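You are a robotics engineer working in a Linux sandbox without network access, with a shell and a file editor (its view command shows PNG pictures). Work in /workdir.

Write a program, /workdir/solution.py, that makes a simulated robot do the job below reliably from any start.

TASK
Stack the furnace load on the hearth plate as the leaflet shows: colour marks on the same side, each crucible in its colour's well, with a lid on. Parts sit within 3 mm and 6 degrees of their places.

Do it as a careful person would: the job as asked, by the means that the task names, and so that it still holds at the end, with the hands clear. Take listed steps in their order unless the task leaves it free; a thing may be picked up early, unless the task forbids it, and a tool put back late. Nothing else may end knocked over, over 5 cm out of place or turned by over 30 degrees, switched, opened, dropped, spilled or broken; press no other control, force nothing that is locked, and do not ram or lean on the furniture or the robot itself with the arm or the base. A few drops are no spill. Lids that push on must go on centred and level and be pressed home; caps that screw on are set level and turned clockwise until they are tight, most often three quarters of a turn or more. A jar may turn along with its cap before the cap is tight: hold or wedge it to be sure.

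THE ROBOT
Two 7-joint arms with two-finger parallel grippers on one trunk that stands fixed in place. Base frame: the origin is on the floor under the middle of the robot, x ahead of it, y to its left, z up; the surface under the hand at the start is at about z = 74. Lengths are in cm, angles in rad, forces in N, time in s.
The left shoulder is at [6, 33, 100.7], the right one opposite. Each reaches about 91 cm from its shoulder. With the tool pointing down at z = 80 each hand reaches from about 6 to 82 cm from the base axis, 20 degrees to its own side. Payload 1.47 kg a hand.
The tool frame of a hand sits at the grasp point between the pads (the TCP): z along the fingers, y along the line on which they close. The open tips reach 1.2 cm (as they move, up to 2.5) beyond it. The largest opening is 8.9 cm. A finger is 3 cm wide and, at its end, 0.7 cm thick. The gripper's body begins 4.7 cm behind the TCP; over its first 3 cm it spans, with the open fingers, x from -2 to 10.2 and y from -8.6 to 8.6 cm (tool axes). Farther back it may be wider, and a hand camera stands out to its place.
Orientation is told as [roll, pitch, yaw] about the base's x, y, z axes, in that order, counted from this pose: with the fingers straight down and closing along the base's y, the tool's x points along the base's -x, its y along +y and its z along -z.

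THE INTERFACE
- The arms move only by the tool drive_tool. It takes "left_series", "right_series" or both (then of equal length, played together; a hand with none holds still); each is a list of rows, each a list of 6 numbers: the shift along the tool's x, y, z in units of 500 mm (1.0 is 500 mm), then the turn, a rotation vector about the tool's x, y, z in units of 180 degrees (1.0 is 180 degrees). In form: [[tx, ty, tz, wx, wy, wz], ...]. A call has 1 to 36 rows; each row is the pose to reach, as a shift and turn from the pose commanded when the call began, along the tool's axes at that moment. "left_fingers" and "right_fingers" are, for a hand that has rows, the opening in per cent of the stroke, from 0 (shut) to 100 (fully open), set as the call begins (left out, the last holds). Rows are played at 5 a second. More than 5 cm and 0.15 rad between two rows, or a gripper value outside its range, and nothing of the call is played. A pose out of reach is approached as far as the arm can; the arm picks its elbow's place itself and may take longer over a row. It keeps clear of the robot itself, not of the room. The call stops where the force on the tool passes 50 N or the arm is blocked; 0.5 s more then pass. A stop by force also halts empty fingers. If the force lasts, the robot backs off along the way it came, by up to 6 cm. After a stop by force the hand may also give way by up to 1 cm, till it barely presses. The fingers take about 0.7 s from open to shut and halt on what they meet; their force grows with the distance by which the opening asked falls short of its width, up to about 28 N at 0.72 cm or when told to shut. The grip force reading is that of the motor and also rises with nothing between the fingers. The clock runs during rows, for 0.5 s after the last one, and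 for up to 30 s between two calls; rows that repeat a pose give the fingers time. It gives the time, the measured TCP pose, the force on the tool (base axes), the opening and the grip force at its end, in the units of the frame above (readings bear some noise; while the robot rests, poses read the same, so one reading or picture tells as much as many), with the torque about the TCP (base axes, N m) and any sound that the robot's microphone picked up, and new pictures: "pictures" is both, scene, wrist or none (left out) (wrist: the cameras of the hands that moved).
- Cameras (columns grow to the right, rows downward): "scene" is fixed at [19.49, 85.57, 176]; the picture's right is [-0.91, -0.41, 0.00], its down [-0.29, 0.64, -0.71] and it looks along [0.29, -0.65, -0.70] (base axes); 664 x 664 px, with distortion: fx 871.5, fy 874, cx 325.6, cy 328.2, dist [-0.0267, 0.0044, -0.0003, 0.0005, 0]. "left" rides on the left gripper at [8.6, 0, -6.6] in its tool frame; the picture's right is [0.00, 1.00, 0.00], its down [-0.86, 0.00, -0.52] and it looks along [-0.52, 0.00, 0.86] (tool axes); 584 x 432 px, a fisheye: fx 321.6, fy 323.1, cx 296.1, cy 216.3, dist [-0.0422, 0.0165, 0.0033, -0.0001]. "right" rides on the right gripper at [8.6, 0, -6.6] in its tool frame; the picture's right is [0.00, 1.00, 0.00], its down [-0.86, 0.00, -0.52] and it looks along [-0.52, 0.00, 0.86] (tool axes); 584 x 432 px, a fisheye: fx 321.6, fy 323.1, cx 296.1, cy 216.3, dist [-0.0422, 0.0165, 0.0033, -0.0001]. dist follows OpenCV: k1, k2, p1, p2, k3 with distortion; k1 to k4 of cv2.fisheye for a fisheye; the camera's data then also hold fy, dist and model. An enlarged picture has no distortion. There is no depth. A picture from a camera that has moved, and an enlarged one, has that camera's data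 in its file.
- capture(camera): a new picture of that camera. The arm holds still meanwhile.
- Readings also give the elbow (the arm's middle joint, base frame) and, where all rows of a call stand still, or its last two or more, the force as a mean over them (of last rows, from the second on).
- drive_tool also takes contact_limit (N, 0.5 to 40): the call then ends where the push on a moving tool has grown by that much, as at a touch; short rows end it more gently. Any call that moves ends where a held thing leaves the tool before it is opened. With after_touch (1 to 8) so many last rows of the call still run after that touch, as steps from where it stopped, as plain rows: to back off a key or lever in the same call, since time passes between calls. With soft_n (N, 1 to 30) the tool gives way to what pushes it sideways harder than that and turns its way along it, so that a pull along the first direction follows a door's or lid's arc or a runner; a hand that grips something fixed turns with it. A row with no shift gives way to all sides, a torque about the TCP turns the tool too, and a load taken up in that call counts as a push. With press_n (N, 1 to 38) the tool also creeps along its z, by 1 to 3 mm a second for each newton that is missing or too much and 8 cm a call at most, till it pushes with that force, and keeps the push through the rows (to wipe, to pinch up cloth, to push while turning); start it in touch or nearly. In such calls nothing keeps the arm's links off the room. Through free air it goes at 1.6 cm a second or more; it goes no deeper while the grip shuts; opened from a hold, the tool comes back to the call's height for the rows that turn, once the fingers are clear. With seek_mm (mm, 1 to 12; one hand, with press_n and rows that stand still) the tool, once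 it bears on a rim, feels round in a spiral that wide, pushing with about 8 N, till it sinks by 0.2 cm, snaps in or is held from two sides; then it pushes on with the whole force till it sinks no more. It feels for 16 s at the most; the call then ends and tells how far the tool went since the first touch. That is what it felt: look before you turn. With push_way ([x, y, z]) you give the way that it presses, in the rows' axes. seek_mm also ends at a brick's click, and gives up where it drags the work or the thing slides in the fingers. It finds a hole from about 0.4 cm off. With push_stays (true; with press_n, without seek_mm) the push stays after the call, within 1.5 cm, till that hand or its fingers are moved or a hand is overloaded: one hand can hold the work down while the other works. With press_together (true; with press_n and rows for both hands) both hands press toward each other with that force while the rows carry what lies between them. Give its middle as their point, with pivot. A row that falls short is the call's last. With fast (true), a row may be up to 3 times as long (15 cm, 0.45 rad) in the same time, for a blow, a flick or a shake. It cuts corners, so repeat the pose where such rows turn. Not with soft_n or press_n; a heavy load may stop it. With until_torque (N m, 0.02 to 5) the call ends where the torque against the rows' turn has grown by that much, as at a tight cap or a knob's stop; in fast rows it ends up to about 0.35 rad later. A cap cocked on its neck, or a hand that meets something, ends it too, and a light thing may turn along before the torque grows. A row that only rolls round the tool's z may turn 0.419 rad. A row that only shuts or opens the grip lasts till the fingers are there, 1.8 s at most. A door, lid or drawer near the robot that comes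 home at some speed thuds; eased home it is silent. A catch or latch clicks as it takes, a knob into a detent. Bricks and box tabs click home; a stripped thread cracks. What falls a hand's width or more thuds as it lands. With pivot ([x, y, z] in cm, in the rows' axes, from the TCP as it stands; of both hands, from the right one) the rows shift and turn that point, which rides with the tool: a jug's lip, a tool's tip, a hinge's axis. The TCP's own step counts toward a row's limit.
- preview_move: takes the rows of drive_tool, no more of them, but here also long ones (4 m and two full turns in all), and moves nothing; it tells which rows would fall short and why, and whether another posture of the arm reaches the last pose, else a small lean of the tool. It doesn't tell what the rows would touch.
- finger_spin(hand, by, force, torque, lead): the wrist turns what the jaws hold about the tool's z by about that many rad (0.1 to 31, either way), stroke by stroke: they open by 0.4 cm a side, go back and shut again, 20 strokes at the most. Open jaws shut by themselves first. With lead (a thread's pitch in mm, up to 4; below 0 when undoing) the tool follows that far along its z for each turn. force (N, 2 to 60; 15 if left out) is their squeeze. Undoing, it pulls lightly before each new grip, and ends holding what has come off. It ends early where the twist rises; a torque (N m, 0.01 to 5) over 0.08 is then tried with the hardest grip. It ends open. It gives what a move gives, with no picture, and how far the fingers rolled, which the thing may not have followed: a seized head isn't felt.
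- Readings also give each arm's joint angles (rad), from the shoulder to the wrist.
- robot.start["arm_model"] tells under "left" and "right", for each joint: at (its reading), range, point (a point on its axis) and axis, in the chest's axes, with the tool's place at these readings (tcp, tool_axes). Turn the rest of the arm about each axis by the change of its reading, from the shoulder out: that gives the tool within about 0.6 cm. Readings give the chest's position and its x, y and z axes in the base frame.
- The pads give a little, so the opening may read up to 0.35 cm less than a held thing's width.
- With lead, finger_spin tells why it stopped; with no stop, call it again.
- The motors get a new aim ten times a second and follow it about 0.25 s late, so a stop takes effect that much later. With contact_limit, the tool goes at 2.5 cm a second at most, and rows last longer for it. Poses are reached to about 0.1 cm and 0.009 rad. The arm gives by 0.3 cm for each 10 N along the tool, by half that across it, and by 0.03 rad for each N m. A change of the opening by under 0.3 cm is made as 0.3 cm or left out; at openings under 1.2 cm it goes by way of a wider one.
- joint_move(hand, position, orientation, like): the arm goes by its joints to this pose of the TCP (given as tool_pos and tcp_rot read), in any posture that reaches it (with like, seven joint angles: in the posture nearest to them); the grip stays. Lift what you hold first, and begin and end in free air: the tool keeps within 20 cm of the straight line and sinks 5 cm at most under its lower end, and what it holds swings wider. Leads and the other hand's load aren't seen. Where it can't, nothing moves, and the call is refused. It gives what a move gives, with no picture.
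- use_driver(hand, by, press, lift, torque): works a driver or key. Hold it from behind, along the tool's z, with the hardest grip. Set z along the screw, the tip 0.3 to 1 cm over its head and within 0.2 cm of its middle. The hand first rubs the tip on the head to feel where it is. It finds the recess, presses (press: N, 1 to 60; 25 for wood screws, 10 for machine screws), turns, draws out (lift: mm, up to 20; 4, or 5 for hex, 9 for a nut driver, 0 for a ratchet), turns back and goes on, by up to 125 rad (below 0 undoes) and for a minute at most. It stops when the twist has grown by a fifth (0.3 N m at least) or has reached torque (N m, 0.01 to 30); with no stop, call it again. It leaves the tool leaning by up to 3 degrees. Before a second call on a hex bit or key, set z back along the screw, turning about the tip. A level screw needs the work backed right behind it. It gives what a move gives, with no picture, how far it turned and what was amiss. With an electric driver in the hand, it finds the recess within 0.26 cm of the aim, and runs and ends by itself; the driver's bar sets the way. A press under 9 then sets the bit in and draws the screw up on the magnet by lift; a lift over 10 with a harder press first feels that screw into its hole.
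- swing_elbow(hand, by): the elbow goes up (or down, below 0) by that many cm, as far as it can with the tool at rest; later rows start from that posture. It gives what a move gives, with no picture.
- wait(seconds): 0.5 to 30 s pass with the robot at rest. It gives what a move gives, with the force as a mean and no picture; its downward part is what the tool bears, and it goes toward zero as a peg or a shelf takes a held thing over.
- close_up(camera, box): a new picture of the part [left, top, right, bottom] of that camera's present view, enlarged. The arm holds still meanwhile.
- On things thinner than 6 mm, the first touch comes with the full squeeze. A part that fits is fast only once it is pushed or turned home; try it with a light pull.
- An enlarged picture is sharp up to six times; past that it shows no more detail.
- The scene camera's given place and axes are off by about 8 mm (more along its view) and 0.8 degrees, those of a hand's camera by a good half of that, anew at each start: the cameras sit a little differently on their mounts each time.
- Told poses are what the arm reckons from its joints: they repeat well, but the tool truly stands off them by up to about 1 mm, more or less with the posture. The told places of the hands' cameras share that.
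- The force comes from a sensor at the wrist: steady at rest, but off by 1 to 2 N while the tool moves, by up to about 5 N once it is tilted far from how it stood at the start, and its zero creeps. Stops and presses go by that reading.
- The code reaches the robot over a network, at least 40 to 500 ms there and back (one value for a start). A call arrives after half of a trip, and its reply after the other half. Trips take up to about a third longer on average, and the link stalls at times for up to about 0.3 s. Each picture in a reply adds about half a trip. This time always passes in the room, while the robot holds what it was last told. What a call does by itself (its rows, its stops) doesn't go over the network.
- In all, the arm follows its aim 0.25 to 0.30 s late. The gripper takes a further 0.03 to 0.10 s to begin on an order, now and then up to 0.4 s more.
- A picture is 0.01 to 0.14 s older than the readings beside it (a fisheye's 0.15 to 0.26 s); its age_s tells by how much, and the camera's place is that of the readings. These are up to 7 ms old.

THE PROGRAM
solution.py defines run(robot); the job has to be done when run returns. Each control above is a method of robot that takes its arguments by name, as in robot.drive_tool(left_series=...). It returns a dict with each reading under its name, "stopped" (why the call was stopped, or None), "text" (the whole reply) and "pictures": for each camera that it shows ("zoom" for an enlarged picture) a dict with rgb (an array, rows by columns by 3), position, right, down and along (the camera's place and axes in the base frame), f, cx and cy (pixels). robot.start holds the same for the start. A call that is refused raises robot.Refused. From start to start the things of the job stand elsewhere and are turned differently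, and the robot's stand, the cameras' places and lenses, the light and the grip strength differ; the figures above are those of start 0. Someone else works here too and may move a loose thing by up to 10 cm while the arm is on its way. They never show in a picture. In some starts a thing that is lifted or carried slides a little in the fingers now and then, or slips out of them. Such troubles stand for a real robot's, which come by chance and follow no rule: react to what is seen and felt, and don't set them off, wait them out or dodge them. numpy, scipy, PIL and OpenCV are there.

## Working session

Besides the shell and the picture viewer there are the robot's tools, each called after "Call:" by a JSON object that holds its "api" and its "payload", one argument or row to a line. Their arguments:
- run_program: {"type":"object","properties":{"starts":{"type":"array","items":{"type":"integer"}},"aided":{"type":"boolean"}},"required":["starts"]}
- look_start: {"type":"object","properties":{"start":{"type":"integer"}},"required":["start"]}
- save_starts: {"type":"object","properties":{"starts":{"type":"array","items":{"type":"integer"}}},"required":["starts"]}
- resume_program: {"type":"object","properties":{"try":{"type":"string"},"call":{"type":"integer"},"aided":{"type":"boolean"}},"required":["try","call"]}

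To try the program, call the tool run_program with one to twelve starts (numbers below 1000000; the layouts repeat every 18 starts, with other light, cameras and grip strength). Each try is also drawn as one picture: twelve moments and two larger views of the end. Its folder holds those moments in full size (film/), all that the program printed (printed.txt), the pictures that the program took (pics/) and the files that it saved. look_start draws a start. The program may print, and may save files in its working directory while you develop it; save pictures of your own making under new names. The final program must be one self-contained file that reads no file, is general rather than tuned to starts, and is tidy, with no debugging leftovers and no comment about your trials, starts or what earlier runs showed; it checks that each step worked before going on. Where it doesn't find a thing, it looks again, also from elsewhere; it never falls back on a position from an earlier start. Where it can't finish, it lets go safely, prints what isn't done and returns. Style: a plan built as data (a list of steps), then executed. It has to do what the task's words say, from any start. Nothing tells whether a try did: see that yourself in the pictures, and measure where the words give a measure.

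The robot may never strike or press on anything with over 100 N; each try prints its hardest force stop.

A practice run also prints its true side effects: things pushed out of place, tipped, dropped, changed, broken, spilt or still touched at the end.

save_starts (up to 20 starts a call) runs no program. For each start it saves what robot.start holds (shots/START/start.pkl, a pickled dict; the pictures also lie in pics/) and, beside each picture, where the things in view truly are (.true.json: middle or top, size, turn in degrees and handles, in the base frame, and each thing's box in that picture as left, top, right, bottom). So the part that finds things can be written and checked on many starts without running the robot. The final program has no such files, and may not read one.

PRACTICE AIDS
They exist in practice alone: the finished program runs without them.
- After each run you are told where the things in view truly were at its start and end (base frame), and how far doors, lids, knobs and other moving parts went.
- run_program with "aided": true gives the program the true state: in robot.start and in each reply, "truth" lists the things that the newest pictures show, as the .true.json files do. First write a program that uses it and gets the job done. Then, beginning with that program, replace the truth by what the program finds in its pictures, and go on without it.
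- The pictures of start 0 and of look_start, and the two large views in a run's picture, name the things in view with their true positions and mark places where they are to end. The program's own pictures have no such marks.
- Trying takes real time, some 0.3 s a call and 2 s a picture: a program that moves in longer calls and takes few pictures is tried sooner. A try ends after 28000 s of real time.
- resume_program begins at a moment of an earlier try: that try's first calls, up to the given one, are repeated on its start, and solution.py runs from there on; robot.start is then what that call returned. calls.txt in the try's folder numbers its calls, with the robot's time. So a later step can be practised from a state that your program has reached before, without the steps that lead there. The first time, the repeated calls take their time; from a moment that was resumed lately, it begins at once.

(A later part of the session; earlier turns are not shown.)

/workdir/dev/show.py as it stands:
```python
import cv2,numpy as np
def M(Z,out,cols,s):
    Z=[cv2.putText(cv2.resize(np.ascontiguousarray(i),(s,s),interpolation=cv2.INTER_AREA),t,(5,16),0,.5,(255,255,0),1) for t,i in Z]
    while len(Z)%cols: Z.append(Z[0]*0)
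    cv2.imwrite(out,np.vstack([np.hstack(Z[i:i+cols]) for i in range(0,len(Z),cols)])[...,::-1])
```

```bash
cd /workdir && cat dev/t80.py && cat dev/lib.py && cat build.sh && diff -r /tmp/src_033 src
```

```text
import sys,time; sys.path.insert(0,'dev')
from lib import *
L=load('033_start77123');Z=[]
for n in (13,21,29,30,32,34,35):
    v=L['view'](n)
    f=[f for f in L['fits'] if f['view']==n and f['kind'] in ('prop','lid')][-1]
    b=Bench();b.table=74.17
    for t in others(f):
        if t.kind is PLATE: b.built['plate']=t
        elif t.kind is not PROP or t.pose[0,3]<65: b.loose.append(t)
    t0=time.time();old=list(b.loose)
    m=v.eye+v.camera[:3,2]*32
    b.discover(v,PROP,np.r_[m[:2],b.table],24);b.discover(v,PROP,np.r_[m[:2],b.table],24,True)
    new=[t for t in b.loose if t not in old]
    print(n,round(time.time()-t0,1),[(t.middle.round(1),round(tilt_of(t.pose)),round(t.heights.min(),2),round(fit(v,LYING_PROP,t.pose,LEVEL,old).support,2)) for t in new])
    for t in new: Z.append((f'v{n}',closeup(v,LYING_PROP,t.pose,old,r=7)))
MM(Z,4,400)
import glob,pickle,sys,os
_src=''.join(open(f).read() for f in sorted(glob.glob('/workdir/src/[0-9]*.py')))
exec(compile(_src,'src','exec'))
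from show import M
np.set_printoptions(precision=3,suppress=True,linewidth=200)
def draw(view,items,blockers=(),scale=1,img=None):
    im=view.image.clip(0,255).astype(np.uint8).copy() if img is None else img
    if scale!=1 and img is None: im=cv2.resize(im,None,fx=scale,fy=scale,interpolation=cv2.INTER_CUBIC)
    for shape,at in items:
        P,T,_=view.outline(shape,at)
        ok=view.shows(P,blockers);P,T=P[ok],T[ok]
        if not len(P):continue
        u,n=view.lefts(P,T);o,c=view.snap(u,n,2)
        for a,b,cc in zip(u,o,c):
            col=(0,255,0) if abs(b)<1 and cc>.012 else (255,0,0)
            cv2.circle(im,tuple((((a+.5)*scale-.5)*16).round().astype(int)),16,col,-1,cv2.LINE_AA,4)
    return im
def oldviews(run):
    L=pickle.load(open(f'/workdir/runs/{run}/log.pkl','rb'));out=[];S={}
    for t,r in L:
        for h in('left','right'):
            if h+'_tool_pos' in r:
                S[h]=(rigid(r[h+'_tool_pos'],Rotation.from_euler('xyz',r[h+'_tcp_rot']).as_matrix()@np.diag([-1,1,-1])),r[h+'_gripper_width'])
        z=r['pictures'].get('zoom')
        if z is not None and z['rgb'].shape[0]==584:
            h='right' if t.startswith('right') else 'left'
            out.append((t,z,*S[h]))
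    return out
_a=np.arcsin(.5172)
MOUNT0=rigid([8.63,0,-6.62],np.array([[0,1,0],[-np.cos(_a),0,-np.sin(_a)],[-np.sin(_a),0,np.cos(_a)]]).T)
def load(run):
    d=f'/workdir/runs/{run}';L=pickle.load(open(d+'/log.pkl','rb'))
    pics=sorted(glob.glob(d+'/pics/*_zoom.png'),key=lambda p:int(os.path.basename(p).split('_')[0]))
    def view(i):
        m=L['views'][i];return View(dict(m,rgb=cv2.imread(pics[i])[...,::-1]),m['tool'],m['mount'],m['width'])
    L['view']=view;return L
KN={k.name:k for k in (PLATE,*PARTS)}
def others(f): return [Thing(KN[n],p) for n,p in f['others']]
def tool_of(r,h): return rigid(r[h+'_tool_pos'],Rotation.from_euler('xyz',r[h+'_tcp_rot']).as_matrix()*[-1,1,-1])
def crop(v,im,p,r):
    u=v.project(p);r=int(r*v.scale(p));return cv2.getRectSubPix(im,(2*r,2*r),tuple(map(float,u)))
def closeup(v,shape,at,oth=(),r=None,k=3):
    c=carry(at,shape.middle);r=int((r or shape.radius*1.25)*v.scale(c))
    im=cv2.copyMakeBorder(draw(v,[(shape,at)],oth,scale=k),*[r*k]*4,0);x,y=(v.project(c)*k).astype(int).clip(0,584*k)
    return im[y:y+2*r*k,x:x+2*r*k]
def MM(Z,cols=4,s=380,out='a'):
    M([z if isinstance(z,tuple) else ('',z) for z in Z],f'/workdir/v/{out}.png',cols,s)
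#!/bin/bash
cd /workdir; cat src/[0-9]*.py > solution.py
[ "$1" = final ] || cat dev/hook.py $1 >> solution.py
python -c "import solution"
python dev/lint.py $([ "$1" = final ] && echo all)
diff -r /tmp/src_033/40_bench.py src/40_bench.py
7a8
> LEANS = (40, 62, 115)   # tilts at which a fallen part may rest against another
26a28,31
> def grounded(kind, at):
>     return raised(at, -Thing(kind, at).heights.min())
> 
> 
31c36
<     return [pose(-UP * kind.shape.corners[:, 2].min()), *lying]
---
>     return [grounded(kind, pose()), *lying]
34c39
< def rests(kind, lying=False):
---
> def rests(kind, fallen=False):
39,40c44,47
<     if lying:
<         yaws = range(0, 360, 12)
---
>     standing, *lying = postures(kind)
>     if fallen:
>         leaning = [grounded(kind, pose(pitch=tilt) @ pose(-kind.shape.middle)) for tilt in LEANS]
>         ways, yaws = lying + leaning, range(0, 360, 12)
42,44c49,51
<         yaws = [0] if kind.round else range(0, 180, 15 if kind is PROP else 5)
<     return [pose((0, 0, 0 if kind is PLATE else ANY_FLOOR), yaw) @ posture
<             for posture in postures(kind) if lies(posture) == lying for yaw in yaws]
---
>         ways, yaws = [standing], [0] if kind.round else range(0, 180, 15 if kind is PROP else 5)
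>     return [pose((0, 0, 0 if kind is PLATE else ANY_FLOOR), yaw) @ way
>             for way, yaw in product(ways, yaws)]
112c119,121
<         shape = LYING_PROP if kind is PROP and lies(start) else kind.shape
---
>         fallen = tilt_of(start) > 30
>         leans = fallen and abs(tilt_of(start) - 90) > 10
>         shape = LYING_PROP if kind is PROP and fallen else kind.shape
114c123
<         level = start if lies(start) else upright(start @ top) @ inv(top)
---
>         level = start if fallen else upright(start @ top) @ inv(top)
117c126,127
<         found = best_of(fit(view, shape, at, LEVEL, others, reach) for at in starts)
---
>         found = best_of(fit(view, shape, at, TIPPY if leans else LEVEL, others, reach)
>                         for at in starts)
134a145,146
>         if hidden(view.eye, carry(found.pose, kind.shape.corners), self.known(LEAFLET)).any():
>             return None
138c150
<     def discover(self, view, kind, middle, span, lying=False):
---
>     def discover(self, view, kind, middle, span, fallen=False):
141c153
<         matches = scan(view, kind, rests(kind, lying), middle, span, step)
---
>         matches = scan(view, kind, rests(kind, fallen), middle, span, step)
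147c159
<             doubt = {CRUCIBLE: 0.75, PROP: 0.89 - 0.08 * lying}.get(kind, max(1.4 - score, 0.7))
---
>             doubt = {CRUCIBLE: 0.75, PROP: 0.89 - 0.08 * fallen}.get(kind, max(1.4 - score, 0.7))
182,184c194,197
<         for floor, lying in list(product(self.floors(sought), (False, True)))[1:] if sought else ():
<             if len(self.known(sought)) < sought.count and (sought.flanks or not lying):
<                 self.discover(view, sought, np.r_[middle[:2], floor], span, lying)
---
>         elsewise = list(product(self.floors(sought), (False, True)))[1:] if sought else ()
>         for floor, fallen in elsewise:
>             if len(self.known(sought)) < sought.count and (sought.flanks or not fallen):
>                 self.discover(view, sought, np.r_[middle[:2], floor], span, fallen)
197c210
<         if (found.support < 0.6 or norm(miss[:2, 3]) > 0.4 or abs(miss[2, 3]) > 0.33
---
>         if (found.support < 0.6 or norm(miss[:2, 3]) > 0.4 or not -0.6 < miss[2, 3] < 0.33
diff -r /tmp/src_033/50_work.py src/50_work.py
289c289
<             bench.refresh(view, middle, 14, thing.kind if thing.lying else None)
---
>             bench.refresh(view, middle, 14, thing.kind if tilt_of(thing.pose) > 30 else None)
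384,385c384,385
<         def home():
<             return hand.tool[2, 3] < goal(0.5 * kind.sink)[2, 3]
---
>         def home(margin=0.5):
>             return hand.tool[2, 3] < goal(margin * kind.sink)[2, 3]
408c408
<         if not home():
---
>         if not home(0.3):
```

```bash
cd /workdir && cat src/10_geometry.py src/15_plan.py
```

```text
"""Stack the furnace load on the hearth plate, in the order of the leaflet.

Everything is found with the hand cameras, by fitting the edges of known shapes to enlarged
pictures. Lengths are in cm, angles in degrees; a pose is a 4 x 4 matrix in the base frame.
"""
from collections import Counter, deque
from colorsys import rgb_to_hsv
from contextlib import suppress
from dataclasses import dataclass
from functools import lru_cache
from itertools import product

import cv2
import numpy as np
from numpy.linalg import inv, norm
from scipy.optimize import least_squares
from scipy.spatial import ConvexHull
from scipy.spatial.transform import Rotation


class Trouble(Exception):
    """A try at a step failed; a fresh look and another try may help."""


class Dropped(Trouble):
    """The load has left the fingers."""


class FellShort(Trouble):
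    """The arm has not got as far as it was sent."""


# ---------------------------------------------------------------- poses

UP = np.array([0.0, 0.0, 1.0])
FLIP = np.diag([1.0, -1.0, -1.0, 1.0])


def rigid(at, rotation):
    matrix = np.eye(4)
    matrix[:3, :3], matrix[:3, 3] = rotation, at
    return matrix


def pose(at=(0, 0, 0), yaw=0, pitch=0, roll=0):
    return rigid(at, Rotation.from_euler("ZYX", [yaw, pitch, roll], degrees=True).as_matrix())


def tool_pose(at, yaw, lean=0, roll=0):
    """The camera stands out towards `yaw`; `lean` swings the fingers that way too."""
    return pose(at, yaw, -lean, roll) @ FLIP


def shifted(matrix, by):
    return rigid(matrix[:3, 3] + by, matrix[:3, :3])


def raised(matrix, by):
    return shifted(matrix, UP * by)


def carry(matrix, points):
    return np.asarray(points, float) @ matrix[:3, :3].T + matrix[:3, 3]


def unit(vectors):
    return vectors / np.maximum(norm(vectors, axis=-1, keepdims=True), 1e-9)


def wrap(angle):
    return (angle + 180) % 360 - 180


def yaw_of(matrix):
    return np.degrees(np.arctan2(matrix[1, 0], matrix[0, 0]))


def tilt_of(matrix):
    return np.degrees(np.arccos(np.clip(matrix[2, 2], -1, 1)))


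def lies(matrix):
    return tilt_of(matrix) > 50


def angle_between(a, b):
    return np.degrees(Rotation.from_matrix(a[:3, :3].T @ b[:3, :3]).magnitude())


def distance(a, b):
    return norm(a[:3, 3] - b[:3, 3])


# ---------------------------------------------------------------- shapes

def circle(radius, z, x=0.0, y=0.0, sides=40):
    angles = np.arange(sides) * 2 * np.pi / sides
    return np.c_[x + radius * np.cos(angles), y + radius * np.sin(angles), np.full(sides, z)]


def oblong(length, width, z, x=0.0, y=0.0):
    corners = np.array([[-1, -1, 0], [1, -1, 0], [1, 1, 0], [-1, 1, 0]])
    return corners * [length / 2, width / 2, 0] + [x, y, z]


def cuboid(xs, ys, zs):
    return np.array(list(product(xs, ys, zs)), float)


def drum(radius, low, high, x=0.0, y=0.0):
    return np.vstack([circle(radius, z, x, y, sides=16) for z in (low, high)])


def along(starts, ends, side_a, side_b, mark, spacing=0.22, trim=0.12):
    """Edge samples, in rows of: point, tangent, normals of the two faces, mark, clearness."""
    rows = []
    for start, end, a, b in zip(starts, ends, side_a, side_b):
        length = norm(end - start)
        count = int(min(length / spacing, 12 + 1.5 * length))
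        steps = np.linspace(trim, length - trim, count) / length if count > 1 else [0.5]
        rows += [np.r_[start + (end - start) * s, (end - start) / length, a, b, mark, 1]
                 for s in steps]
    return np.array(rows).reshape(-1, 14)


def loft(rings, marks=None, first=-UP, creased=False):
    """Edge samples of the surface through `rings`, which begins with a face normal to `first`.

    An edge shows where it is an outline. The rings in `marks` show anyway: +1 where the surface
    turns brighter there, -1 where it turns darker. So do the edges between rings, if `creased`.
    """
    marks = marks or {}
    sides = len(rings[0])
    faces = [np.tile(first, (sides, 1))]
    faces += [unit(np.cross(np.roll(low, -1, 0) - low, high - low))
              for low, high in zip(rings, rings[1:])]
    faces.append(np.tile(UP, (sides, 1)))
    edges = [along(ring, np.roll(ring, -1, 0), faces[i + 1], faces[i], marks.get(i, 0))
             for i, ring in enumerate(rings)]
    for low, high, face in zip(rings, rings[1:], faces[1:]):
        if norm(high[0] - low[0]) > 0.4:
            edges.append(along(low, high, np.roll(face, 1, 0), face, creased))
    return np.vstack(edges)


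def lathe(profile, marks=None, first=-UP):
    return loft([circle(radius, z) for radius, z in profile], marks, first)


def inlay(outline):
    return loft([np.asarray(outline, float)], {0: -1}, first=UP)


def faint(edges):
    """Edges that help where they show, but may well not show."""
    return np.c_[edges[:, :13], np.zeros(len(edges))]


def planes_of(points):
    return np.unique(ConvexHull(points).equations.round(4), axis=0)


def thinned(points, spacing):
    """The indices of one point for each cell of that size."""
    return np.unique((points / spacing).round(), axis=0, return_index=True)[1]


def skin_of(corners):
    """Points spread over a convex lump, its corners among them."""
    weights = np.array([(a, b, 8 - a - b) for a in range(9) for b in range(9 - a)]) / 8
    points = (weights @ corners[ConvexHull(corners).simplices]).reshape(-1, 3)
    spacing = max(0.6, np.ptp(corners, axis=0).max() / 8)
    return np.vstack([corners, points[thinned(points, spacing)]])


class Shape:
    """Edges for the cameras, and convex lumps for hiding and colliding."""

    def __init__(self, edges, lumps):
        self.edges = np.vstack(edges) if edges else None
        self.planes = [planes_of(lump) for lump in lumps]
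        self.corners = np.vstack(lumps)
        self.skin = np.vstack([skin_of(lump) for lump in lumps])
        self.middle = (self.corners.min(0) + self.corners.max(0)) / 2
        self.radius = norm(self.corners - self.middle, axis=1).max()

    def depth(self, points):
        """About how far outside the shape these points of its own frame are."""
        return np.min([(points @ p[:, :3].T + p[:, 3]).max(-1) for p in self.planes], axis=0)

    def hides(self, eye, points, grown):
        hidden = np.zeros(len(points), bool)
        for planes in self.planes:
            start = planes[:, :3] @ eye + planes[:, 3] - grown
            slope = (points - eye) @ planes[:, :3].T
            cross = -start / np.where(abs(slope) < 1e-9, 1e-9, slope)
            enter = np.where(slope < 0, cross, 0).max(1)
            hidden |= (0 < enter) & (enter < np.where(slope >= 0, cross, 1).min(1).clip(max=1))
        return hidden

    def outline(self, eye):
        """The edge samples that `eye` sees: points, tangents with the body left, clearness."""
        points, tangents, marks = self.edges[:, :3], self.edges[:, 3:6], self.edges[:, 12]
        left = (self.edges[:, 6:9] * (eye - points)).sum(1) > 0
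        right = (self.edges[:, 9:12] * (eye - points)).sum(1) > 0
        signs = np.where(left & right, marks, left.astype(float) - right)
        shown = signs != 0
        shown[shown] = ~self.hides(eye, points[shown], -0.08)
        return points[shown], (tangents * signs[:, None])[shown], self.edges[shown, 13] > 0


def tip_length(width):
    """How far the finger tips reach beyond the TCP: they swing on links as they shut."""
    return np.sqrt(5.33 ** 2 - ((width - 1.9) / 2) ** 2) - 2.84


@lru_cache(maxsize=None)
def gripper(width):
    """The hand in its tool frame: body, plug, camera, wrist and the two fingers."""
    tip, half = tip_length(width), width / 2
    lumps = [cuboid((-2.7, 2.7), (-5.1, 5.1), (-15, -4.4)),
             cuboid((-5, -2.7), (-1.8, 1.8), (-11.5, -7.3)),
             cuboid((6.5, 10.3), (-1.4, 1.4), (-9.5, -5.2)), drum(4.7, -28, -15)]
    finger = [np.vstack([cuboid((-across, across), (0, 0.7), (-back,))
                         for across, back in ((1.2, 0), (1.49, 0.12), (1.6, 0.4), (1.6, 4))]),
              cuboid((-0.8, 0.8), (0.7, 1.4), (-4, -0.85)),
              cuboid((-1.5, 1.5), (0.2, 1.7), (-6.5, -4)),
              np.vstack([cuboid((-1, 1), (1.7,), (-7, -4.2)), cuboid((-1, 1), (4.5,), (-9, -6))])]
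    return Shape([], lumps + [(lump + [0, half, tip]) * [1, side, 1]
                              for lump in finger for side in (-1, 1)])


@lru_cache(maxsize=None)
def sweep(width):
    """Points on the hand and between its fingers, where nothing but the part may be."""
    skin = gripper(width).skin
    return np.vstack([skin, skin[skin[:, 2] > -3] * [1, 0, 1]])


# ---------------------------------------------------------------- the parts

def whiteness(image):
    return image.min(-1)


def redness(image):
    return image[..., 0]


def tealness(image):
    return image[..., 1:].min(-1) - image[..., 0]


@dataclass(eq=False)
class Kind:
    """A sort of thing, and how it is handled."""
    name: str
    shape: Shape
    key: callable               # the mix of colours in which it stands out bright
    count: int = 1              # how many there are
    turn: int = 15              # it is the same when turned by this angle
    grips: tuple = ()           # ways to hold it: yaw of the tool, width between the pads
    grip_height: float = 0      # where on it the pads end
    leeway: float = 1.1         # how much wider the fingers open to go round it
    play: tuple = (-3, 1.5)     # how far it can slide down and up between the fingers
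    sink: float = 0             # how deep it goes into its place
    flanks: tuple = ()          # if it can fall over: how high its axis lies, for each grip

    @property
    def round(self):
        return self.turn < 180


WELLS = (-7.2, -2.4, 2.4, 7.2)
LOWER_TIER = ("red", "green", "yellow", "blue")
UPPER_TIER = ("black", "pink", "purple", "orange")
SLOTS = (-11.6, 11.6)
PEG = (0.0, -3.5, 0.0)
MARK_Y = -2.1
PLATE_THICK, SHELF_THICK = 2.0, 1.1
CRUCIBLE_HIGH, SHOULDER_HIGH = 3.6, 6.8


def board(length, width, thick, details, seen_up_to=np.inf):
    """A flat thing, whose outline is seen up to some y. Its origin is the middle of its top."""
    rim = oblong(length, width, 0)
    outline = along(rim, np.roll(rim, -1, 0), [UP] * 4,
                    [(0, -1, 0), (1, 0, 0), (0, 1, 0), (-1, 0, 0)], 1, trim=0.5)
    return Shape([outline[outline[:, 1] < seen_up_to], *details],
                 [cuboid((-length / 2, length / 2), (-width / 2, width / 2), (-thick, 0))])


def wells_and_slots(slot):
    """The details of the plate and of the shelf. Their colour marks lie towards -y."""
    return ([inlay(circle(1.35, -0.06, x)) for x in WELLS]
            + [inlay(oblong(1.8, 0.9, 0.01, x, MARK_Y)) for x in WELLS]
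            + [inlay(oblong(*slot, 0, x)) for x in SLOTS])


ARROWS = [inlay([(x - 1.26, -2.82, 0), (x, -4.47, 0), (x + 1.26, -2.82, 0)]) for x in (-8.5, 8.5)]
LEAFLET = Kind("leaflet", board(42, 29.7, 0.3, [], seen_up_to=-6), whiteness, turn=360)
PLATE = Kind("plate", board(28, 10, PLATE_THICK, wells_and_slots((1.69, 3.89)) + ARROWS),
             redness, turn=360)
SHELF = Kind("shelf", board(27, 5.4, SHELF_THICK, wells_and_slots((1.09, 2.48))), redness,
             turn=360, grips=((0, 5.4), (180, 5.4)), grip_height=-0.92, leeway=0.9, sink=0.9)
POST = [oblong(1.6, 3.8, 0), oblong(1.6, 3.8, SHOULDER_HIGH)]
TENON = [oblong(1.0, 2.4, SHOULDER_HIGH), oblong(1.0, 2.4, 7.55), oblong(0.7, 2.1, 7.7)]
PROP_LUMPS = [np.vstack(POST), cuboid((-0.5, 0.5), (-1.2, 1.2), (SHOULDER_HIGH, 7.7))]
PROP = Kind("prop", Shape([loft(POST, {1: 1}), faint(loft(TENON, first=UP))], PROP_LUMPS), redness,
            count=2, turn=180, grips=((90, 1.6), (0, 3.8)), grip_height=4.4, sink=0.8,
            flanks=(1.9, 0.8))
# On a prop that lies, the tenon stands out and tells one end from the other.
LYING_PROP = Shape([loft(POST, {0: 1, 1: 1}, creased=True), loft(TENON, first=UP)], PROP_LUMPS)
CRUCIBLE = Kind("crucible", Shape(
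    [lathe([(1.19, 0), (1.25, 0.08), (1.295, 1.3), (1.34, 2.19), (1.375, 3.56), (1.325, 3.61),
            (1.2, 3.61), (1.15, 3.56), (1.15, 3.3)], {2: -1, 3: 1, 7: -1})],
    [np.vstack([circle(1.26, 0, sides=16), circle(1.38, CRUCIBLE_HIGH, sides=16)])]),
    whiteness, count=8, grips=((0, 2.7),), grip_height=1.7, sink=0.5, flanks=(1.3,))
KNOB = faint(lathe([(0.605, 0.97), (0.605, 1.81), (0.545, 1.92)], {0: -1}, first=UP))
LID_LUMPS = [drum(1.09, 0, 0.62), drum(1.5, 0.62, 0.92), drum(0.6, 0.92, 1.9)]
LID = Kind("lid", Shape(
    [faint(lathe([(0.98, 0), (1.09, 0.12), (1.09, 0.66)])),
     lathe([(1.485, 0.66), (1.485, 0.87), (0.6, 0.97)]), KNOB], LID_LUMPS),
    whiteness, count=8, grips=((0, 1.2),), grip_height=1.1, leeway=1.7, play=(-0.75, 0.3),
    sink=0.62)
# Against a white crucible, only the upper edge of a lid's brim shows.
SEATED_LID = Shape([lathe([(1.485, 0.85), (1.485, 0.87), (0.6, 0.97)]), KNOB], LID_LUMPS)
RING = Kind("ring", Shape(
    [lathe([(0.95, 0), (1.0, 0.05), (1.0, 0.85), (0.95, 0.9), (0.55, 0.9), (0.47, 0.82),
            (0.47, 0.6)], {2: 1})],
    [drum(1.0, 0, 0.9)]),
    tealness, grips=((0, 2.0),), grip_height=0.2, sink=0.7)


@dataclass(eq=False)
class Thing:
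    kind: Kind
    pose: np.ndarray
    colour: str = None
    misses: int = 0     # how often the fingers have failed to take it

    @property
    def middle(self):
        return carry(self.pose, self.kind.shape.middle)

    @property
    def heights(self):
        return carry(self.pose, self.kind.shape.corners)[:, 2]

    @property
    def lying(self):
        return lies(self.pose)

    def gap(self, points):
        """About how far the nearest of these points is from the thing, up to 3 cm."""
        near = points[norm(points - self.middle, axis=1) < self.kind.shape.radius + 3]
        return self.kind.shape.depth(carry(inv(self.pose), near)).min(initial=3)


# ---------------------------------------------------------------- the plan

@dataclass(eq=False)
class Place:
    """Where a part belongs: on `base`, at the pose `seat` in the frame of that base."""
    name: str
    kind: Kind
    base: str
    seat: np.ndarray
    colour: str = None

    def takes(self, thing):
        return thing.kind is self.kind and thing.colour == self.colour


@dataclass
class Step:
    name: str
    action: str     # a method of Worker
    arguments: tuple = ()


FIND_PLATE = "find the plate"


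def tier(base, colours):
    crucibles = [Place(f"{colour} crucible", CRUCIBLE, base, pose((x, 0, -CRUCIBLE.sink)), colour)
                 for colour, x in zip(colours, WELLS)]
    on_top = pose((0, 0, CRUCIBLE_HIGH - LID.sink))
    lids = [Place(f"lid of the {place.name}", LID, place.name, on_top) for place in crucibles]
    return crucibles + lids


def make_plan():
    props = [Place(f"{which} prop", PROP, "plate", pose((x, 0, -PROP.sink)))
             for which, x in zip(("first", "second"), SLOTS)]
    ring = Place("firing ring", RING, "plate", pose(PEG))
    shelf = Place("shelf", SHELF, "plate", pose((0, 0, SHOULDER_HIGH - PROP.sink + SHELF_THICK)))
    lower, upper = [*props, ring, *tier("plate", LOWER_TIER)], [shelf, *tier("shelf", UPPER_TIER)]
    return [Step("turn the wrists to the front", "unfold"),
            Step(FIND_PLATE, "survey"),
            Step("calibrate the left camera", "calibrate", (0,)),
            Step("calibrate the right camera", "calibrate", (1,)),
            Step("find the parts", "take_stock"),
            *[Step(place.name, "put", (place,)) for place in lower],
            Step("inspect the lower tier", "survey"),
            *[Step(place.name, "put", (place,)) for place in upper],
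            Step("inspect the upper tier", "survey"),
            Step("take the hands away", "withdraw")]
```

```bash
cd /workdir && cat src/20_vision.py src/30_hand.py
```

```text
# ---------------------------------------------------------------- vision

class View:
    """An enlarged picture of a hand's camera, with the pose of that hand."""

    def __init__(self, picture, tool, mount, width):
        self.image = cv2.GaussianBlur(picture["rgb"].astype(np.float32), (0, 0), 0.7)
        self.focal = picture["f"]
        self.centre = np.array([picture["cx"], picture["cy"]]) - 0.5
        self.tool, self.hand = tool, gripper(round(width, 1))
        self.fields = {}
        self.use(mount)

    def use(self, mount):
        self.camera = self.tool @ mount
        self.eye = self.camera[:3, 3]

    def project(self, points):
        local = (points - self.eye) @ self.camera[:3, :3]
        return local[..., :2] / np.maximum(local[..., 2:], 0.1) * self.focal + self.centre

    def inside(self, pixels, border=4):
        return ((pixels > border) & (pixels < np.array(self.image.shape[1::-1]) - border)).all(-1)

    def scale(self, point):
        """Pixels to a cm at that point."""
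        return self.focal / max((point - self.eye) @ self.camera[:3, 2], 5)

    def sample(self, pixels):
        return cv2.remap(self.image, pixels.astype(np.float32), None, cv2.INTER_CUBIC,
                         borderMode=cv2.BORDER_REPLICATE)

    def colours(self, points):
        return self.sample(self.project(points)[None])[0].clip(1, 255)

    def shows(self, points, others=()):
        """Which points are in the picture, and neither behind the hand nor behind `others`."""
        shown = self.inside(self.project(points))
        shown[shown] = ~hidden(self.eye, points[shown], others)
        local = inv(self.tool)
        shown[shown] = ~self.hand.hides(carry(local, self.eye), carry(local, points[shown]), 0.12)
        return shown

    def field(self, key, blur):
        """The direction in which the key brightens, as unit vectors at clear edges."""
        if (key, blur) not in self.fields:
            smooth = cv2.GaussianBlur(key(np.log(self.image + 12)), (0, 0), blur)
            slope = np.dstack(np.gradient(smooth)[::-1]) * blur
            self.fields[key, blur] = slope / np.hypot(norm(slope, axis=2, keepdims=True), 0.05)
        return self.fields[key, blur]

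    def outline(self, shape, at):
        points, tangents, clear = shape.outline(carry(inv(at), self.eye))
        return carry(at, points), tangents @ at[:3, :3].T, clear

    def lefts(self, points, tangents):
        """Pixels of edge samples, and the picture's direction to the left of each edge."""
        pixels = self.project(points)
        ahead = unit(self.project(points + 0.01 * tangents) - pixels)
        return pixels, np.c_[ahead[:, 1], -ahead[:, 0]]

    def snap(self, pixels, normals, reach):
        """Offset along each normal of the best edge within `reach` pixels, and its contrast."""
        steps = np.arange(-reach - 1.5, reach + 1.6, 0.5)
        line = pixels[:, None] + steps[:, None] * normals[:, None]
        aside = (normals[:, ::-1] * [1, -1])[:, None]
        profile = sum(self.sample(line + k * aside) for k in (-1.2, 0, 1.2)) / 3
        slope = norm(profile[:, 2:] - profile[:, :-2], axis=2)
        peak = (slope[:, 1:-1] >= slope[:, :-2]) & (slope[:, 1:-1] > slope[:, 2:])
        liking = np.exp(-(steps[2:-2] / reach) ** 2)
        best = np.argmax(peak * np.sqrt(slope[:, 1:-1]) * liking, axis=1)
        rows = np.arange(len(pixels))
        before, top, after = (slope[rows, best + k] for k in range(3))
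        offset = 0.25 * (before - after) / np.minimum(before - 2 * top + after, -1e-6)
        level = norm(profile[rows, best + 2], axis=1) + 40
        return steps[best + 2] + offset.clip(-0.5, 0.5), peak[rows, best] * top / level


def hidden(eye, points, things):
    behind = np.zeros(len(points), bool)
    for thing in things:
        if len(points) and (norm(np.cross(unit(points - eye), thing.middle - eye), axis=1).min()
                            < thing.kind.shape.radius):
            local = inv(thing.pose)
            behind |= thing.kind.shape.hides(carry(local, eye), carry(local, points), 0.04)
    return behind


@dataclass
class Fit:
    pose: np.ndarray
    support: float = 0.0    # the share of the edges in sight that the picture bears out
    share: float = 0.0      # the share of the edges that are in sight


def fit(view, shape, start, slack, others=(), reach=0.3, axes=np.eye(4)):
    """Move a shape from `start` till its edges lie on those of the picture.

    `slack` says how readily it shifts along and turns about the `axes`; `reach` is how far off
    the start may be.
    """
    at, axes = start.copy(), axes[:3, :3]
    stiffness = 1 / (np.r_[slack[:3], np.radians(slack[3:])] + 1e-6) ** 2
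    moved = np.zeros(6)
    scale = view.scale(carry(at, shape.middle))
    blur = max(0.35, 0.01 * scale)
    for search in np.geomspace(max(reach * scale, 2.5), 2, 5):
        points, tangents, clear = view.outline(shape, at)
        shown = view.shows(points, others)
        if shown.sum() < 12:
            return Fit(start)
        points = points[shown]
        pixels, normals = view.lefts(points, tangents[shown])
        offsets, contrast = view.snap(pixels, normals, search)
        pivot = carry(at, shape.middle)
        motions = [np.broadcast_to(axis, points.shape) for axis in axes.T]
        motions += [np.cross(axis, points - pivot) for axis in axes.T]
        rates = np.stack([((view.project(points + 1e-3 * motion) - pixels) * normals).sum(1) / 1e-3
                          for motion in motions], axis=1)
        trust = np.clip(contrast / 0.03, 0, 1) ** 2 * 0.1 / blur ** 2
        step = np.zeros(6)
        for spread in np.geomspace(search, max(0.2 * search, 1.5 * blur), 5):
            misfit = offsets - rates @ step
            weighted = rates.T * trust / (1 + (misfit / spread) ** 2) ** 2
            step = np.linalg.solve(weighted @ rates + np.diag(stiffness),
                                   weighted @ offsets - stiffness * moved)
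        moved += step
        turn = Rotation.from_rotvec(axes @ step[3:]).as_matrix()
        at = rigid(pivot + axes @ step[:3] - turn @ pivot, turn) @ at
    found = (abs(offsets - rates @ step) < 2.5 * blur) & (contrast > 0.012)
    counted = clear[shown] | found
    return Fit(at, found.sum() / max(counted.sum(), 1), shown.mean())


def best_of(fits):
    return max(fits, key=lambda found: found.support * min(found.share, 0.3), default=Fit(None))


def scan(view, kind, rests, middle, span, step):
    """Try the poses `rests` all over a square round `middle`; give the best matches with scores."""
    field = view.field(kind.key, round(max(0.6 * step * view.scale(middle), 1), 1))
    tiles = int(np.ceil(span / (10 * step)))
    ticks = (np.arange(20 * tiles) - 10 * tiles) * step
    grid = middle + np.stack(np.meshgrid(ticks, ticks, 0), -1)[:, :, 0]
    scores = np.zeros((len(rests), *grid.shape[:2]), np.float32)
    for row, column in product(range(0, len(ticks), 20), repeat=2):
        tile = np.s_[row:row + 20, column:column + 20]
        spots = grid[tile].reshape(-1, 3)
        if not view.inside(view.project(spots)).any():
            continue
        for rest, score in zip(rests, scores):
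            points, tangents, clear = view.outline(kind.shape, shifted(rest, spots.mean(0)))
            if clear.sum() < 12:
                continue
            kept = np.flatnonzero(clear)[thinned(points[clear], max(step, kind.shape.radius / 9))]
            normals = view.lefts(points[kept], tangents[kept])[1]
            pixels = view.project(points[kept] - spots.mean(0) + spots[:, None])
            slopes = cv2.remap(field, pixels.astype(np.float32), None, cv2.INTER_LINEAR)
            score[tile] = np.einsum("spk,pk->s", slopes, normals).reshape(20, 20) / len(kept)
    best = scores.max(0)
    peaks = np.argwhere((best == cv2.dilate(best, np.ones((7, 7)))) & (best > 0.3))
    return sorted(((best[r, c], shifted(rests[scores[:, r, c].argmax()], grid[r, c]))
                   for r, c in peaks), key=lambda match: -match[0])


HUES = {"red": 6, "orange": 28, "yellow": 50, "green": 129, "blue": 226, "purple": 272, "pink": 333}


def tint_of(view, at, others):
    """The colour of a crucible against its white body: from above of its powder, else its band."""
    eye = carry(inv(at), view.eye)
    powder = carry(at, circle(0.3, 2.7, sides=8))
    if norm(unit(eye)[:2]) < 0.55 and view.shows(powder, others).all():
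        rim = view.colours(carry(at, circle(1.25, CRUCIBLE_HIGH)))
        return np.median(view.colours(powder), axis=0) / np.percentile(rim, 80, axis=0)
    angles = np.arctan2(eye[1], eye[0]) + np.linspace(-0.9, 0.9, 9)
    facing = np.c_[np.cos(angles), np.sin(angles), 0 * angles]
    below, band, above = (carry(at, facing * 1.3 + UP * z) for z in (0.8, 1.75, 2.7))
    shown = view.shows(band, others) & view.shows(above, others)
    if shown.sum() < 3 or norm(view.project(band) - view.project(above), axis=1).mean() < 5.5:
        return None
    lower = view.colours(below) * view.shows(below, others)[:, None]
    white = np.maximum(view.colours(above), lower)
    return np.median((view.colours(band) / white)[shown], axis=0)


def colour_of(view, at, others):
    tint = tint_of(view, at, others)
    if tint is None:
        return None
    if np.ptp(tint) < 0.15:
        return "black" if tint.max() < 0.3 else None
    hue = 360 * rgb_to_hsv(*tint)[0]
    return min(HUES, key=lambda name: abs(wrap(hue - HUES[name])))


def hue_of(view, at, points, others):
    """Logs of red and of blue over green at these points of a thing."""
    points = carry(at, points)
    shown = view.shows(points, others)
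    if shown.sum() < 3:
        return None
    red, green, blue = np.log(view.colours(points[shown])).T
    return np.c_[red - green, blue - green]


def clarity(view, kind, at, others):
    """How clearly a thing at this pose stands out bright all along its outline, from -1 to 1."""
    points, tangents, clear = view.outline(kind.shape, at)
    kept = clear & view.shows(points, others)
    if not kept.any():
        return 0
    pixels, normals = view.lefts(points[kept], tangents[kept])
    field = view.field(kind.key, max(round(0.05 * view.scale(at[:3, 3])), 1))
    slopes = cv2.remap(field, pixels[None].astype(np.float32), None, cv2.INTER_LINEAR)[0]
    return (slopes * normals).sum(1).mean()


def marking(view, at, others):
    """How much a board at this pose stands out from its bare surface where the marks belong."""
    marks, bare = (carry(at, [(x - aside * np.sign(x), MARK_Y, 0) for x in WELLS])
                   for aside in (0, 1.5))
    shown = view.shows(marks, others) & view.shows(bare, others)
    contrast = norm(np.log(view.colours(marks) / view.colours(bare)), axis=1)
    return contrast[shown].mean() if shown.any() else 0.15


def painted(view, kind, at, others):
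    """Whether the colours at this pose are those of the kind."""
    if kind in (PLATE, SHELF):
        return marking(view, at, others) >= marking(view, at @ pose(yaw=180), others)
    if kind is LID:
        hue = hue_of(view, at, np.vstack([circle(1.1, 0.8, sides=12), [0, 0, 1.9]]), others)
        return (hue is not None and clarity(view, kind, at, others) > 0.7
                and (abs(np.median(hue, axis=0) - [0.07, -0.13]) < 0.24).all())
    if kind is PROP:
        heights = (1, 3, 5) if lies(at) else (7.7,)
        hue = hue_of(view, at, cuboid((-0.3, 0, 0.3), (-0.8, 0, 0.8), heights), others)
        return hue is None or (abs(np.median(hue, axis=0) - [0.15, -0.3]) < 0.35).all()
    if kind is RING:
        hue = hue_of(view, at, circle(0.75, 0.9, sides=12), others)
        return hue is not None and (np.median(hue, axis=0) * [-1, 1] > [0.5, -0.35]).all()
    return True


# ---------------------------------------------------------------- the hands

MOUNT = rigid((8.63, 0, -6.62), [[0, -0.8559, -0.5172], [1, 0, 0], [0, -0.5172, 0.8559]])
WIDE, MEDIUM, NEAR = [72, 30, 520, 362], [120, 30, 472, 370], [166, 130, 426, 390]
FULL_OPENING = 8.9
TOUCH = 4   # N
WRIST_BACK, WRIST_OFFSET, WRIST_RADIUS, ARM_LENGTH = 24.7, 7.6, 6, 64.87
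FOLDED = 36     # with more reach than this to spare, the arm comes too near the body
HALF_BALL = np.vstack([circle(np.sin(a), -np.cos(a), sides=16) for a in (0, 0.4, 0.8, 1.3)])


def angles_of(tool):
    return Rotation.from_matrix((tool @ FLIP)[:3, :3]).as_euler("ZYX", degrees=True)


def aimed(target, yaw, lean, away):
    """The pose of the tool from which its camera looks at `target`."""
    camera = tool_pose((0, 0, 0), yaw, lean) @ MOUNT
    return tool_pose(target - camera[:3, 3] - away * camera[:3, 2], yaw, lean)


def forearm_end(tool):
    """Points on the underside of the forearm's end, which hangs below a leaning tool."""
    axis = tool[:3, 2]
    middle = tool[:3, 3] - WRIST_BACK * axis - WRIST_OFFSET * unit(UP - axis * axis[2])
    return middle + WRIST_RADIUS * HALF_BALL


def sighting(view, near, reach):
    """The view, the plate's pose in its camera's frame and some points in sight; or None."""
    fits = []
    for x, y in product((0, -reach, reach), repeat=2):
        start = near @ pose((x, y, 0))
        fits.append(fit(view, PLATE.shape, start, (1, 1, 1, 2, 2, 3), reach=reach))
        if fits[-1].support > 0.9:
            break
    found = best_of(fits)
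    if found.support < 0.7:
        return None
    points = view.outline(PLATE.shape, found.pose)[0]
    points = carry(inv(found.pose), points[view.shows(points)])
    return view, inv(view.camera) @ found.pose, points[::len(points) // 8]


class Hand:
    def __init__(self, robot, name, side):
        self.robot, self.name, self.side = robot, name, side
        model = robot.start["arm_model"][name]
        self.shoulder = np.add(robot.start["chest position"], model["point"][0])
        self.shoulder_sense = np.sign(model["axis"][0][2])
        self.wrist_sense = -np.sign(np.dot(model["axis"][6], model["tool_axes"][2]))
        self.mount = MOUNT
        self.load = None    # the thing between the fingers
        self.grip = None    # its pose in the tool frame
        self.taken = None   # that pose as it was taken
        self.span = 0       # the opening at which it was taken
        self.read(robot.start)
        self.aim = self.tool    # the pose last commanded, which the tool misses by a little

    def read(self, reply):
        self.orientation = list(reply[f"{self.name}_tcp_rot"])
        turn = Rotation.from_euler("xyz", self.orientation).as_matrix()
        self.tool = rigid(reply[f"{self.name}_tool_pos"], turn * [-1, 1, -1])
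        self.width = reply[f"{self.name}_gripper_width"]
        self.joints = np.degrees(reply[f"{self.name}_joint angles"])
        if self.load:
            self.load.pose = self.tool @ self.grip

    def stretch(self, tool):
        """From the shoulder to the wrist."""
        return tool[:3, 3] - WRIST_BACK * tool[:3, 2] - self.shoulder

    def spare(self, tool):
        """How much reach the arm has left at this pose."""
        stretch = self.stretch(tool)
        along_tool = stretch @ tool[:3, 2]
        across = norm(stretch - along_tool * tool[:3, 2])
        return ARM_LENGTH - np.hypot(along_tool, across - WRIST_OFFSET)

    def eased(self, tool, least):
        """The pose, shifted if it leaves less reach than that or folds the arm too far."""
        spare, outward = self.spare(tool), unit(self.stretch(tool) * [1, 1, 0])
        return shifted(tool, (spare - np.clip(spare, least, FOLDED + 2)) * outward)

    def bearing(self, tool):
        x, y, _ = tool[:3, 3] - self.shoulder
        return np.degrees(np.arctan2(y, x))

    def twist(self, tool):
        """About how far the last joint is from its middle at this pose."""
        return wrap(angles_of(tool)[0] - self.bearing(tool))

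    def lifted(self, tool, level):
        """The pose, or one above it at which the hand and its load stay above that level."""
        low = carry(tool, gripper(round(self.width, 1)).corners)[:, 2].min()
        if self.load:
            low = min(low, Thing(self.load.kind, tool @ self.grip).heights.min())
        return raised(tool, max(level - low, 0))

    def route(self, stops, stride):
        """Poses through the stops that keep the last joint and the reach within their limits."""
        poses, start = [], self.aim
        wrist = self.wrist_sense * self.joints[6]
        twist = wrist + wrap(self.twist(start) - wrist)
        for end in stops:
            angles, shift = angles_of(start), end[:3, 3] - start[:3, 3]
            turn = angles_of(end) - angles
            turn[0] = self.bearing(end) + self.twist(end) - self.bearing(start) - twist
            count = int(max(norm(shift) / stride, abs(turn).sum() / 7.5)) + 1
            spare = np.clip(min(self.spare(start), self.spare(end)), 0.3, 1)
            for share in np.arange(1, count + 1) / count:
                tool = pose(start[:3, 3] + share * shift, *(angles + share * turn)) @ FLIP
                poses.append(self.eased(tool, spare))
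            start, twist = end, self.twist(end)
        return poses + poses[-1:]

    def drive(self, poses, opening=None, **options):
        """Play the poses in one call; tell why it was stopped, if it was."""
        steps = [inv(self.aim) @ tool for tool in poses]
        options[f"{self.name}_series"] = [
            [*step[:3, 3] / 50, *Rotation.from_matrix(step[:3, :3]).as_rotvec() / np.pi]
            for step in steps]
        if opening is not None:
            options[f"{self.name}_fingers"] = min(100 * opening / FULL_OPENING, 100)
        reply = self.robot.drive_tool(**options)
        self.read(reply)
        miss = inv(poses[-1]) @ self.tool
        turn = Rotation.from_matrix(miss[:3, :3]).as_rotvec()
        trust = 0.25 if norm(miss[:3, 3]) < 0.2 and norm(turn) < 0.014 else 1
        believed = rigid(trust * miss[:3, 3], Rotation.from_rotvec(trust * turn).as_matrix())
        self.aim = poses[-1] @ believed
        if self.load and self.width < self.span - 0.45:
            self.load = None
            raise Dropped("the part slipped out of the fingers")
        return reply["stopped"]

    def move(self, tool, level=0, opening=None):
        """Go through free air, all the way above that level."""
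        poses = [self.lifted(at, level) for at in self.route([tool], 3.0 if self.load else 4.0)]
        for part in np.array_split(poses, len(poses) // 22 + 1):
            if stopped := self.drive(part, opening):
                raise Trouble(f"the {self.name} arm was stopped: {stopped}")
        if distance(self.tool, poses[-1]) > 1.5 or angle_between(self.tool, poses[-1]) > 4:
            raise FellShort(f"the {self.name} arm fell short")

    def feel(self, *stops, stride=0.5):
        """Go slowly, and stop at a touch. Tell whether there was one."""
        way = sum(map(distance, (self.aim, *stops), stops))
        return bool(self.drive(self.route(stops, max(stride, way / 28)), contact_limit=TOUCH))

    @property
    def cramped(self):
        """Whether the shoulder has wound round or the wrist has flipped, towards their stops."""
        winding = self.shoulder_sense * self.joints[0] - self.bearing(self.tool)
        return abs(winding) > 75 or self.joints[5] < 0

    def unwind(self):
        """Bring the elbow up over the line from the shoulder to the tool."""
        like = np.radians([self.shoulder_sense * self.bearing(self.tool), 15, 0, 100, 0, 80, 0])
        self.read(self.robot.joint_move(hand=self.name, position=self.tool[:3, 3].tolist(),
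                                        orientation=self.orientation, like=like.tolist()))
        self.aim = self.tool

    def set_fingers(self, opening):
        self.drive([self.aim] * 3, opening)

    def take(self, thing):
        """The fingers have shut on the thing, which centres it and turns it square to them."""
        grip = inv(self.tool) @ thing.pose
        if not thing.kind.round:
            across = max([*grip[:3, :3].T, *-grip[:3, :3].T], key=lambda axis: axis[1])
            grip = rigid(0, Rotation.align_vectors([(0, 1, 0)], [across])[0].as_matrix()) @ grip
        grip[1, 3] -= carry(grip, thing.kind.shape.middle)[1]
        self.load, self.grip, self.taken, self.span = thing, grip, grip, self.width

    def look(self, box):
        picture = self.robot.close_up(camera=self.name, box=box)["pictures"]["zoom"]
        return View(picture, self.tool, self.mount, self.width)

    def calibrate(self, views, plate):
        """Find how the camera sits on the hand, from pictures of the plate taken all round it."""
        def unpack(values):
            turn = Rotation.from_rotvec(values[3:6], degrees=True).as_matrix()
            return MOUNT @ rigid(values[:3], turn), pose(values[6:9], values[9])

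        def misfit(values):
            mount, at = unpack(values)
            seen = [carry(inv(view.tool @ mount) @ at, points) - carry(local, points)
                    for view, local, points in sightings]
            return np.r_[np.concatenate(seen).ravel(), 0.02 * values[:6]]

        values = np.r_[np.zeros(6), plate.pose[:3, 3], yaw_of(plate.pose)]
        for reach, needed in ((1.2, 2), (0.8, 3), (0.5, len(views) - 1)):
            for view in views:
                view.use(self.mount)
            sightings = [seen for view in views if (seen := sighting(view, plate.pose, reach))]
            if len(sightings) < needed:
                raise Trouble("the plate was not seen from all sides")
            result = least_squares(misfit, values, loss="soft_l1", f_scale=0.05)
            values = result.x
            self.mount, plate.pose = unpack(values)
        if result.fun.std() > 0.15:
            raise Trouble("the pictures of the plate do not agree")
```

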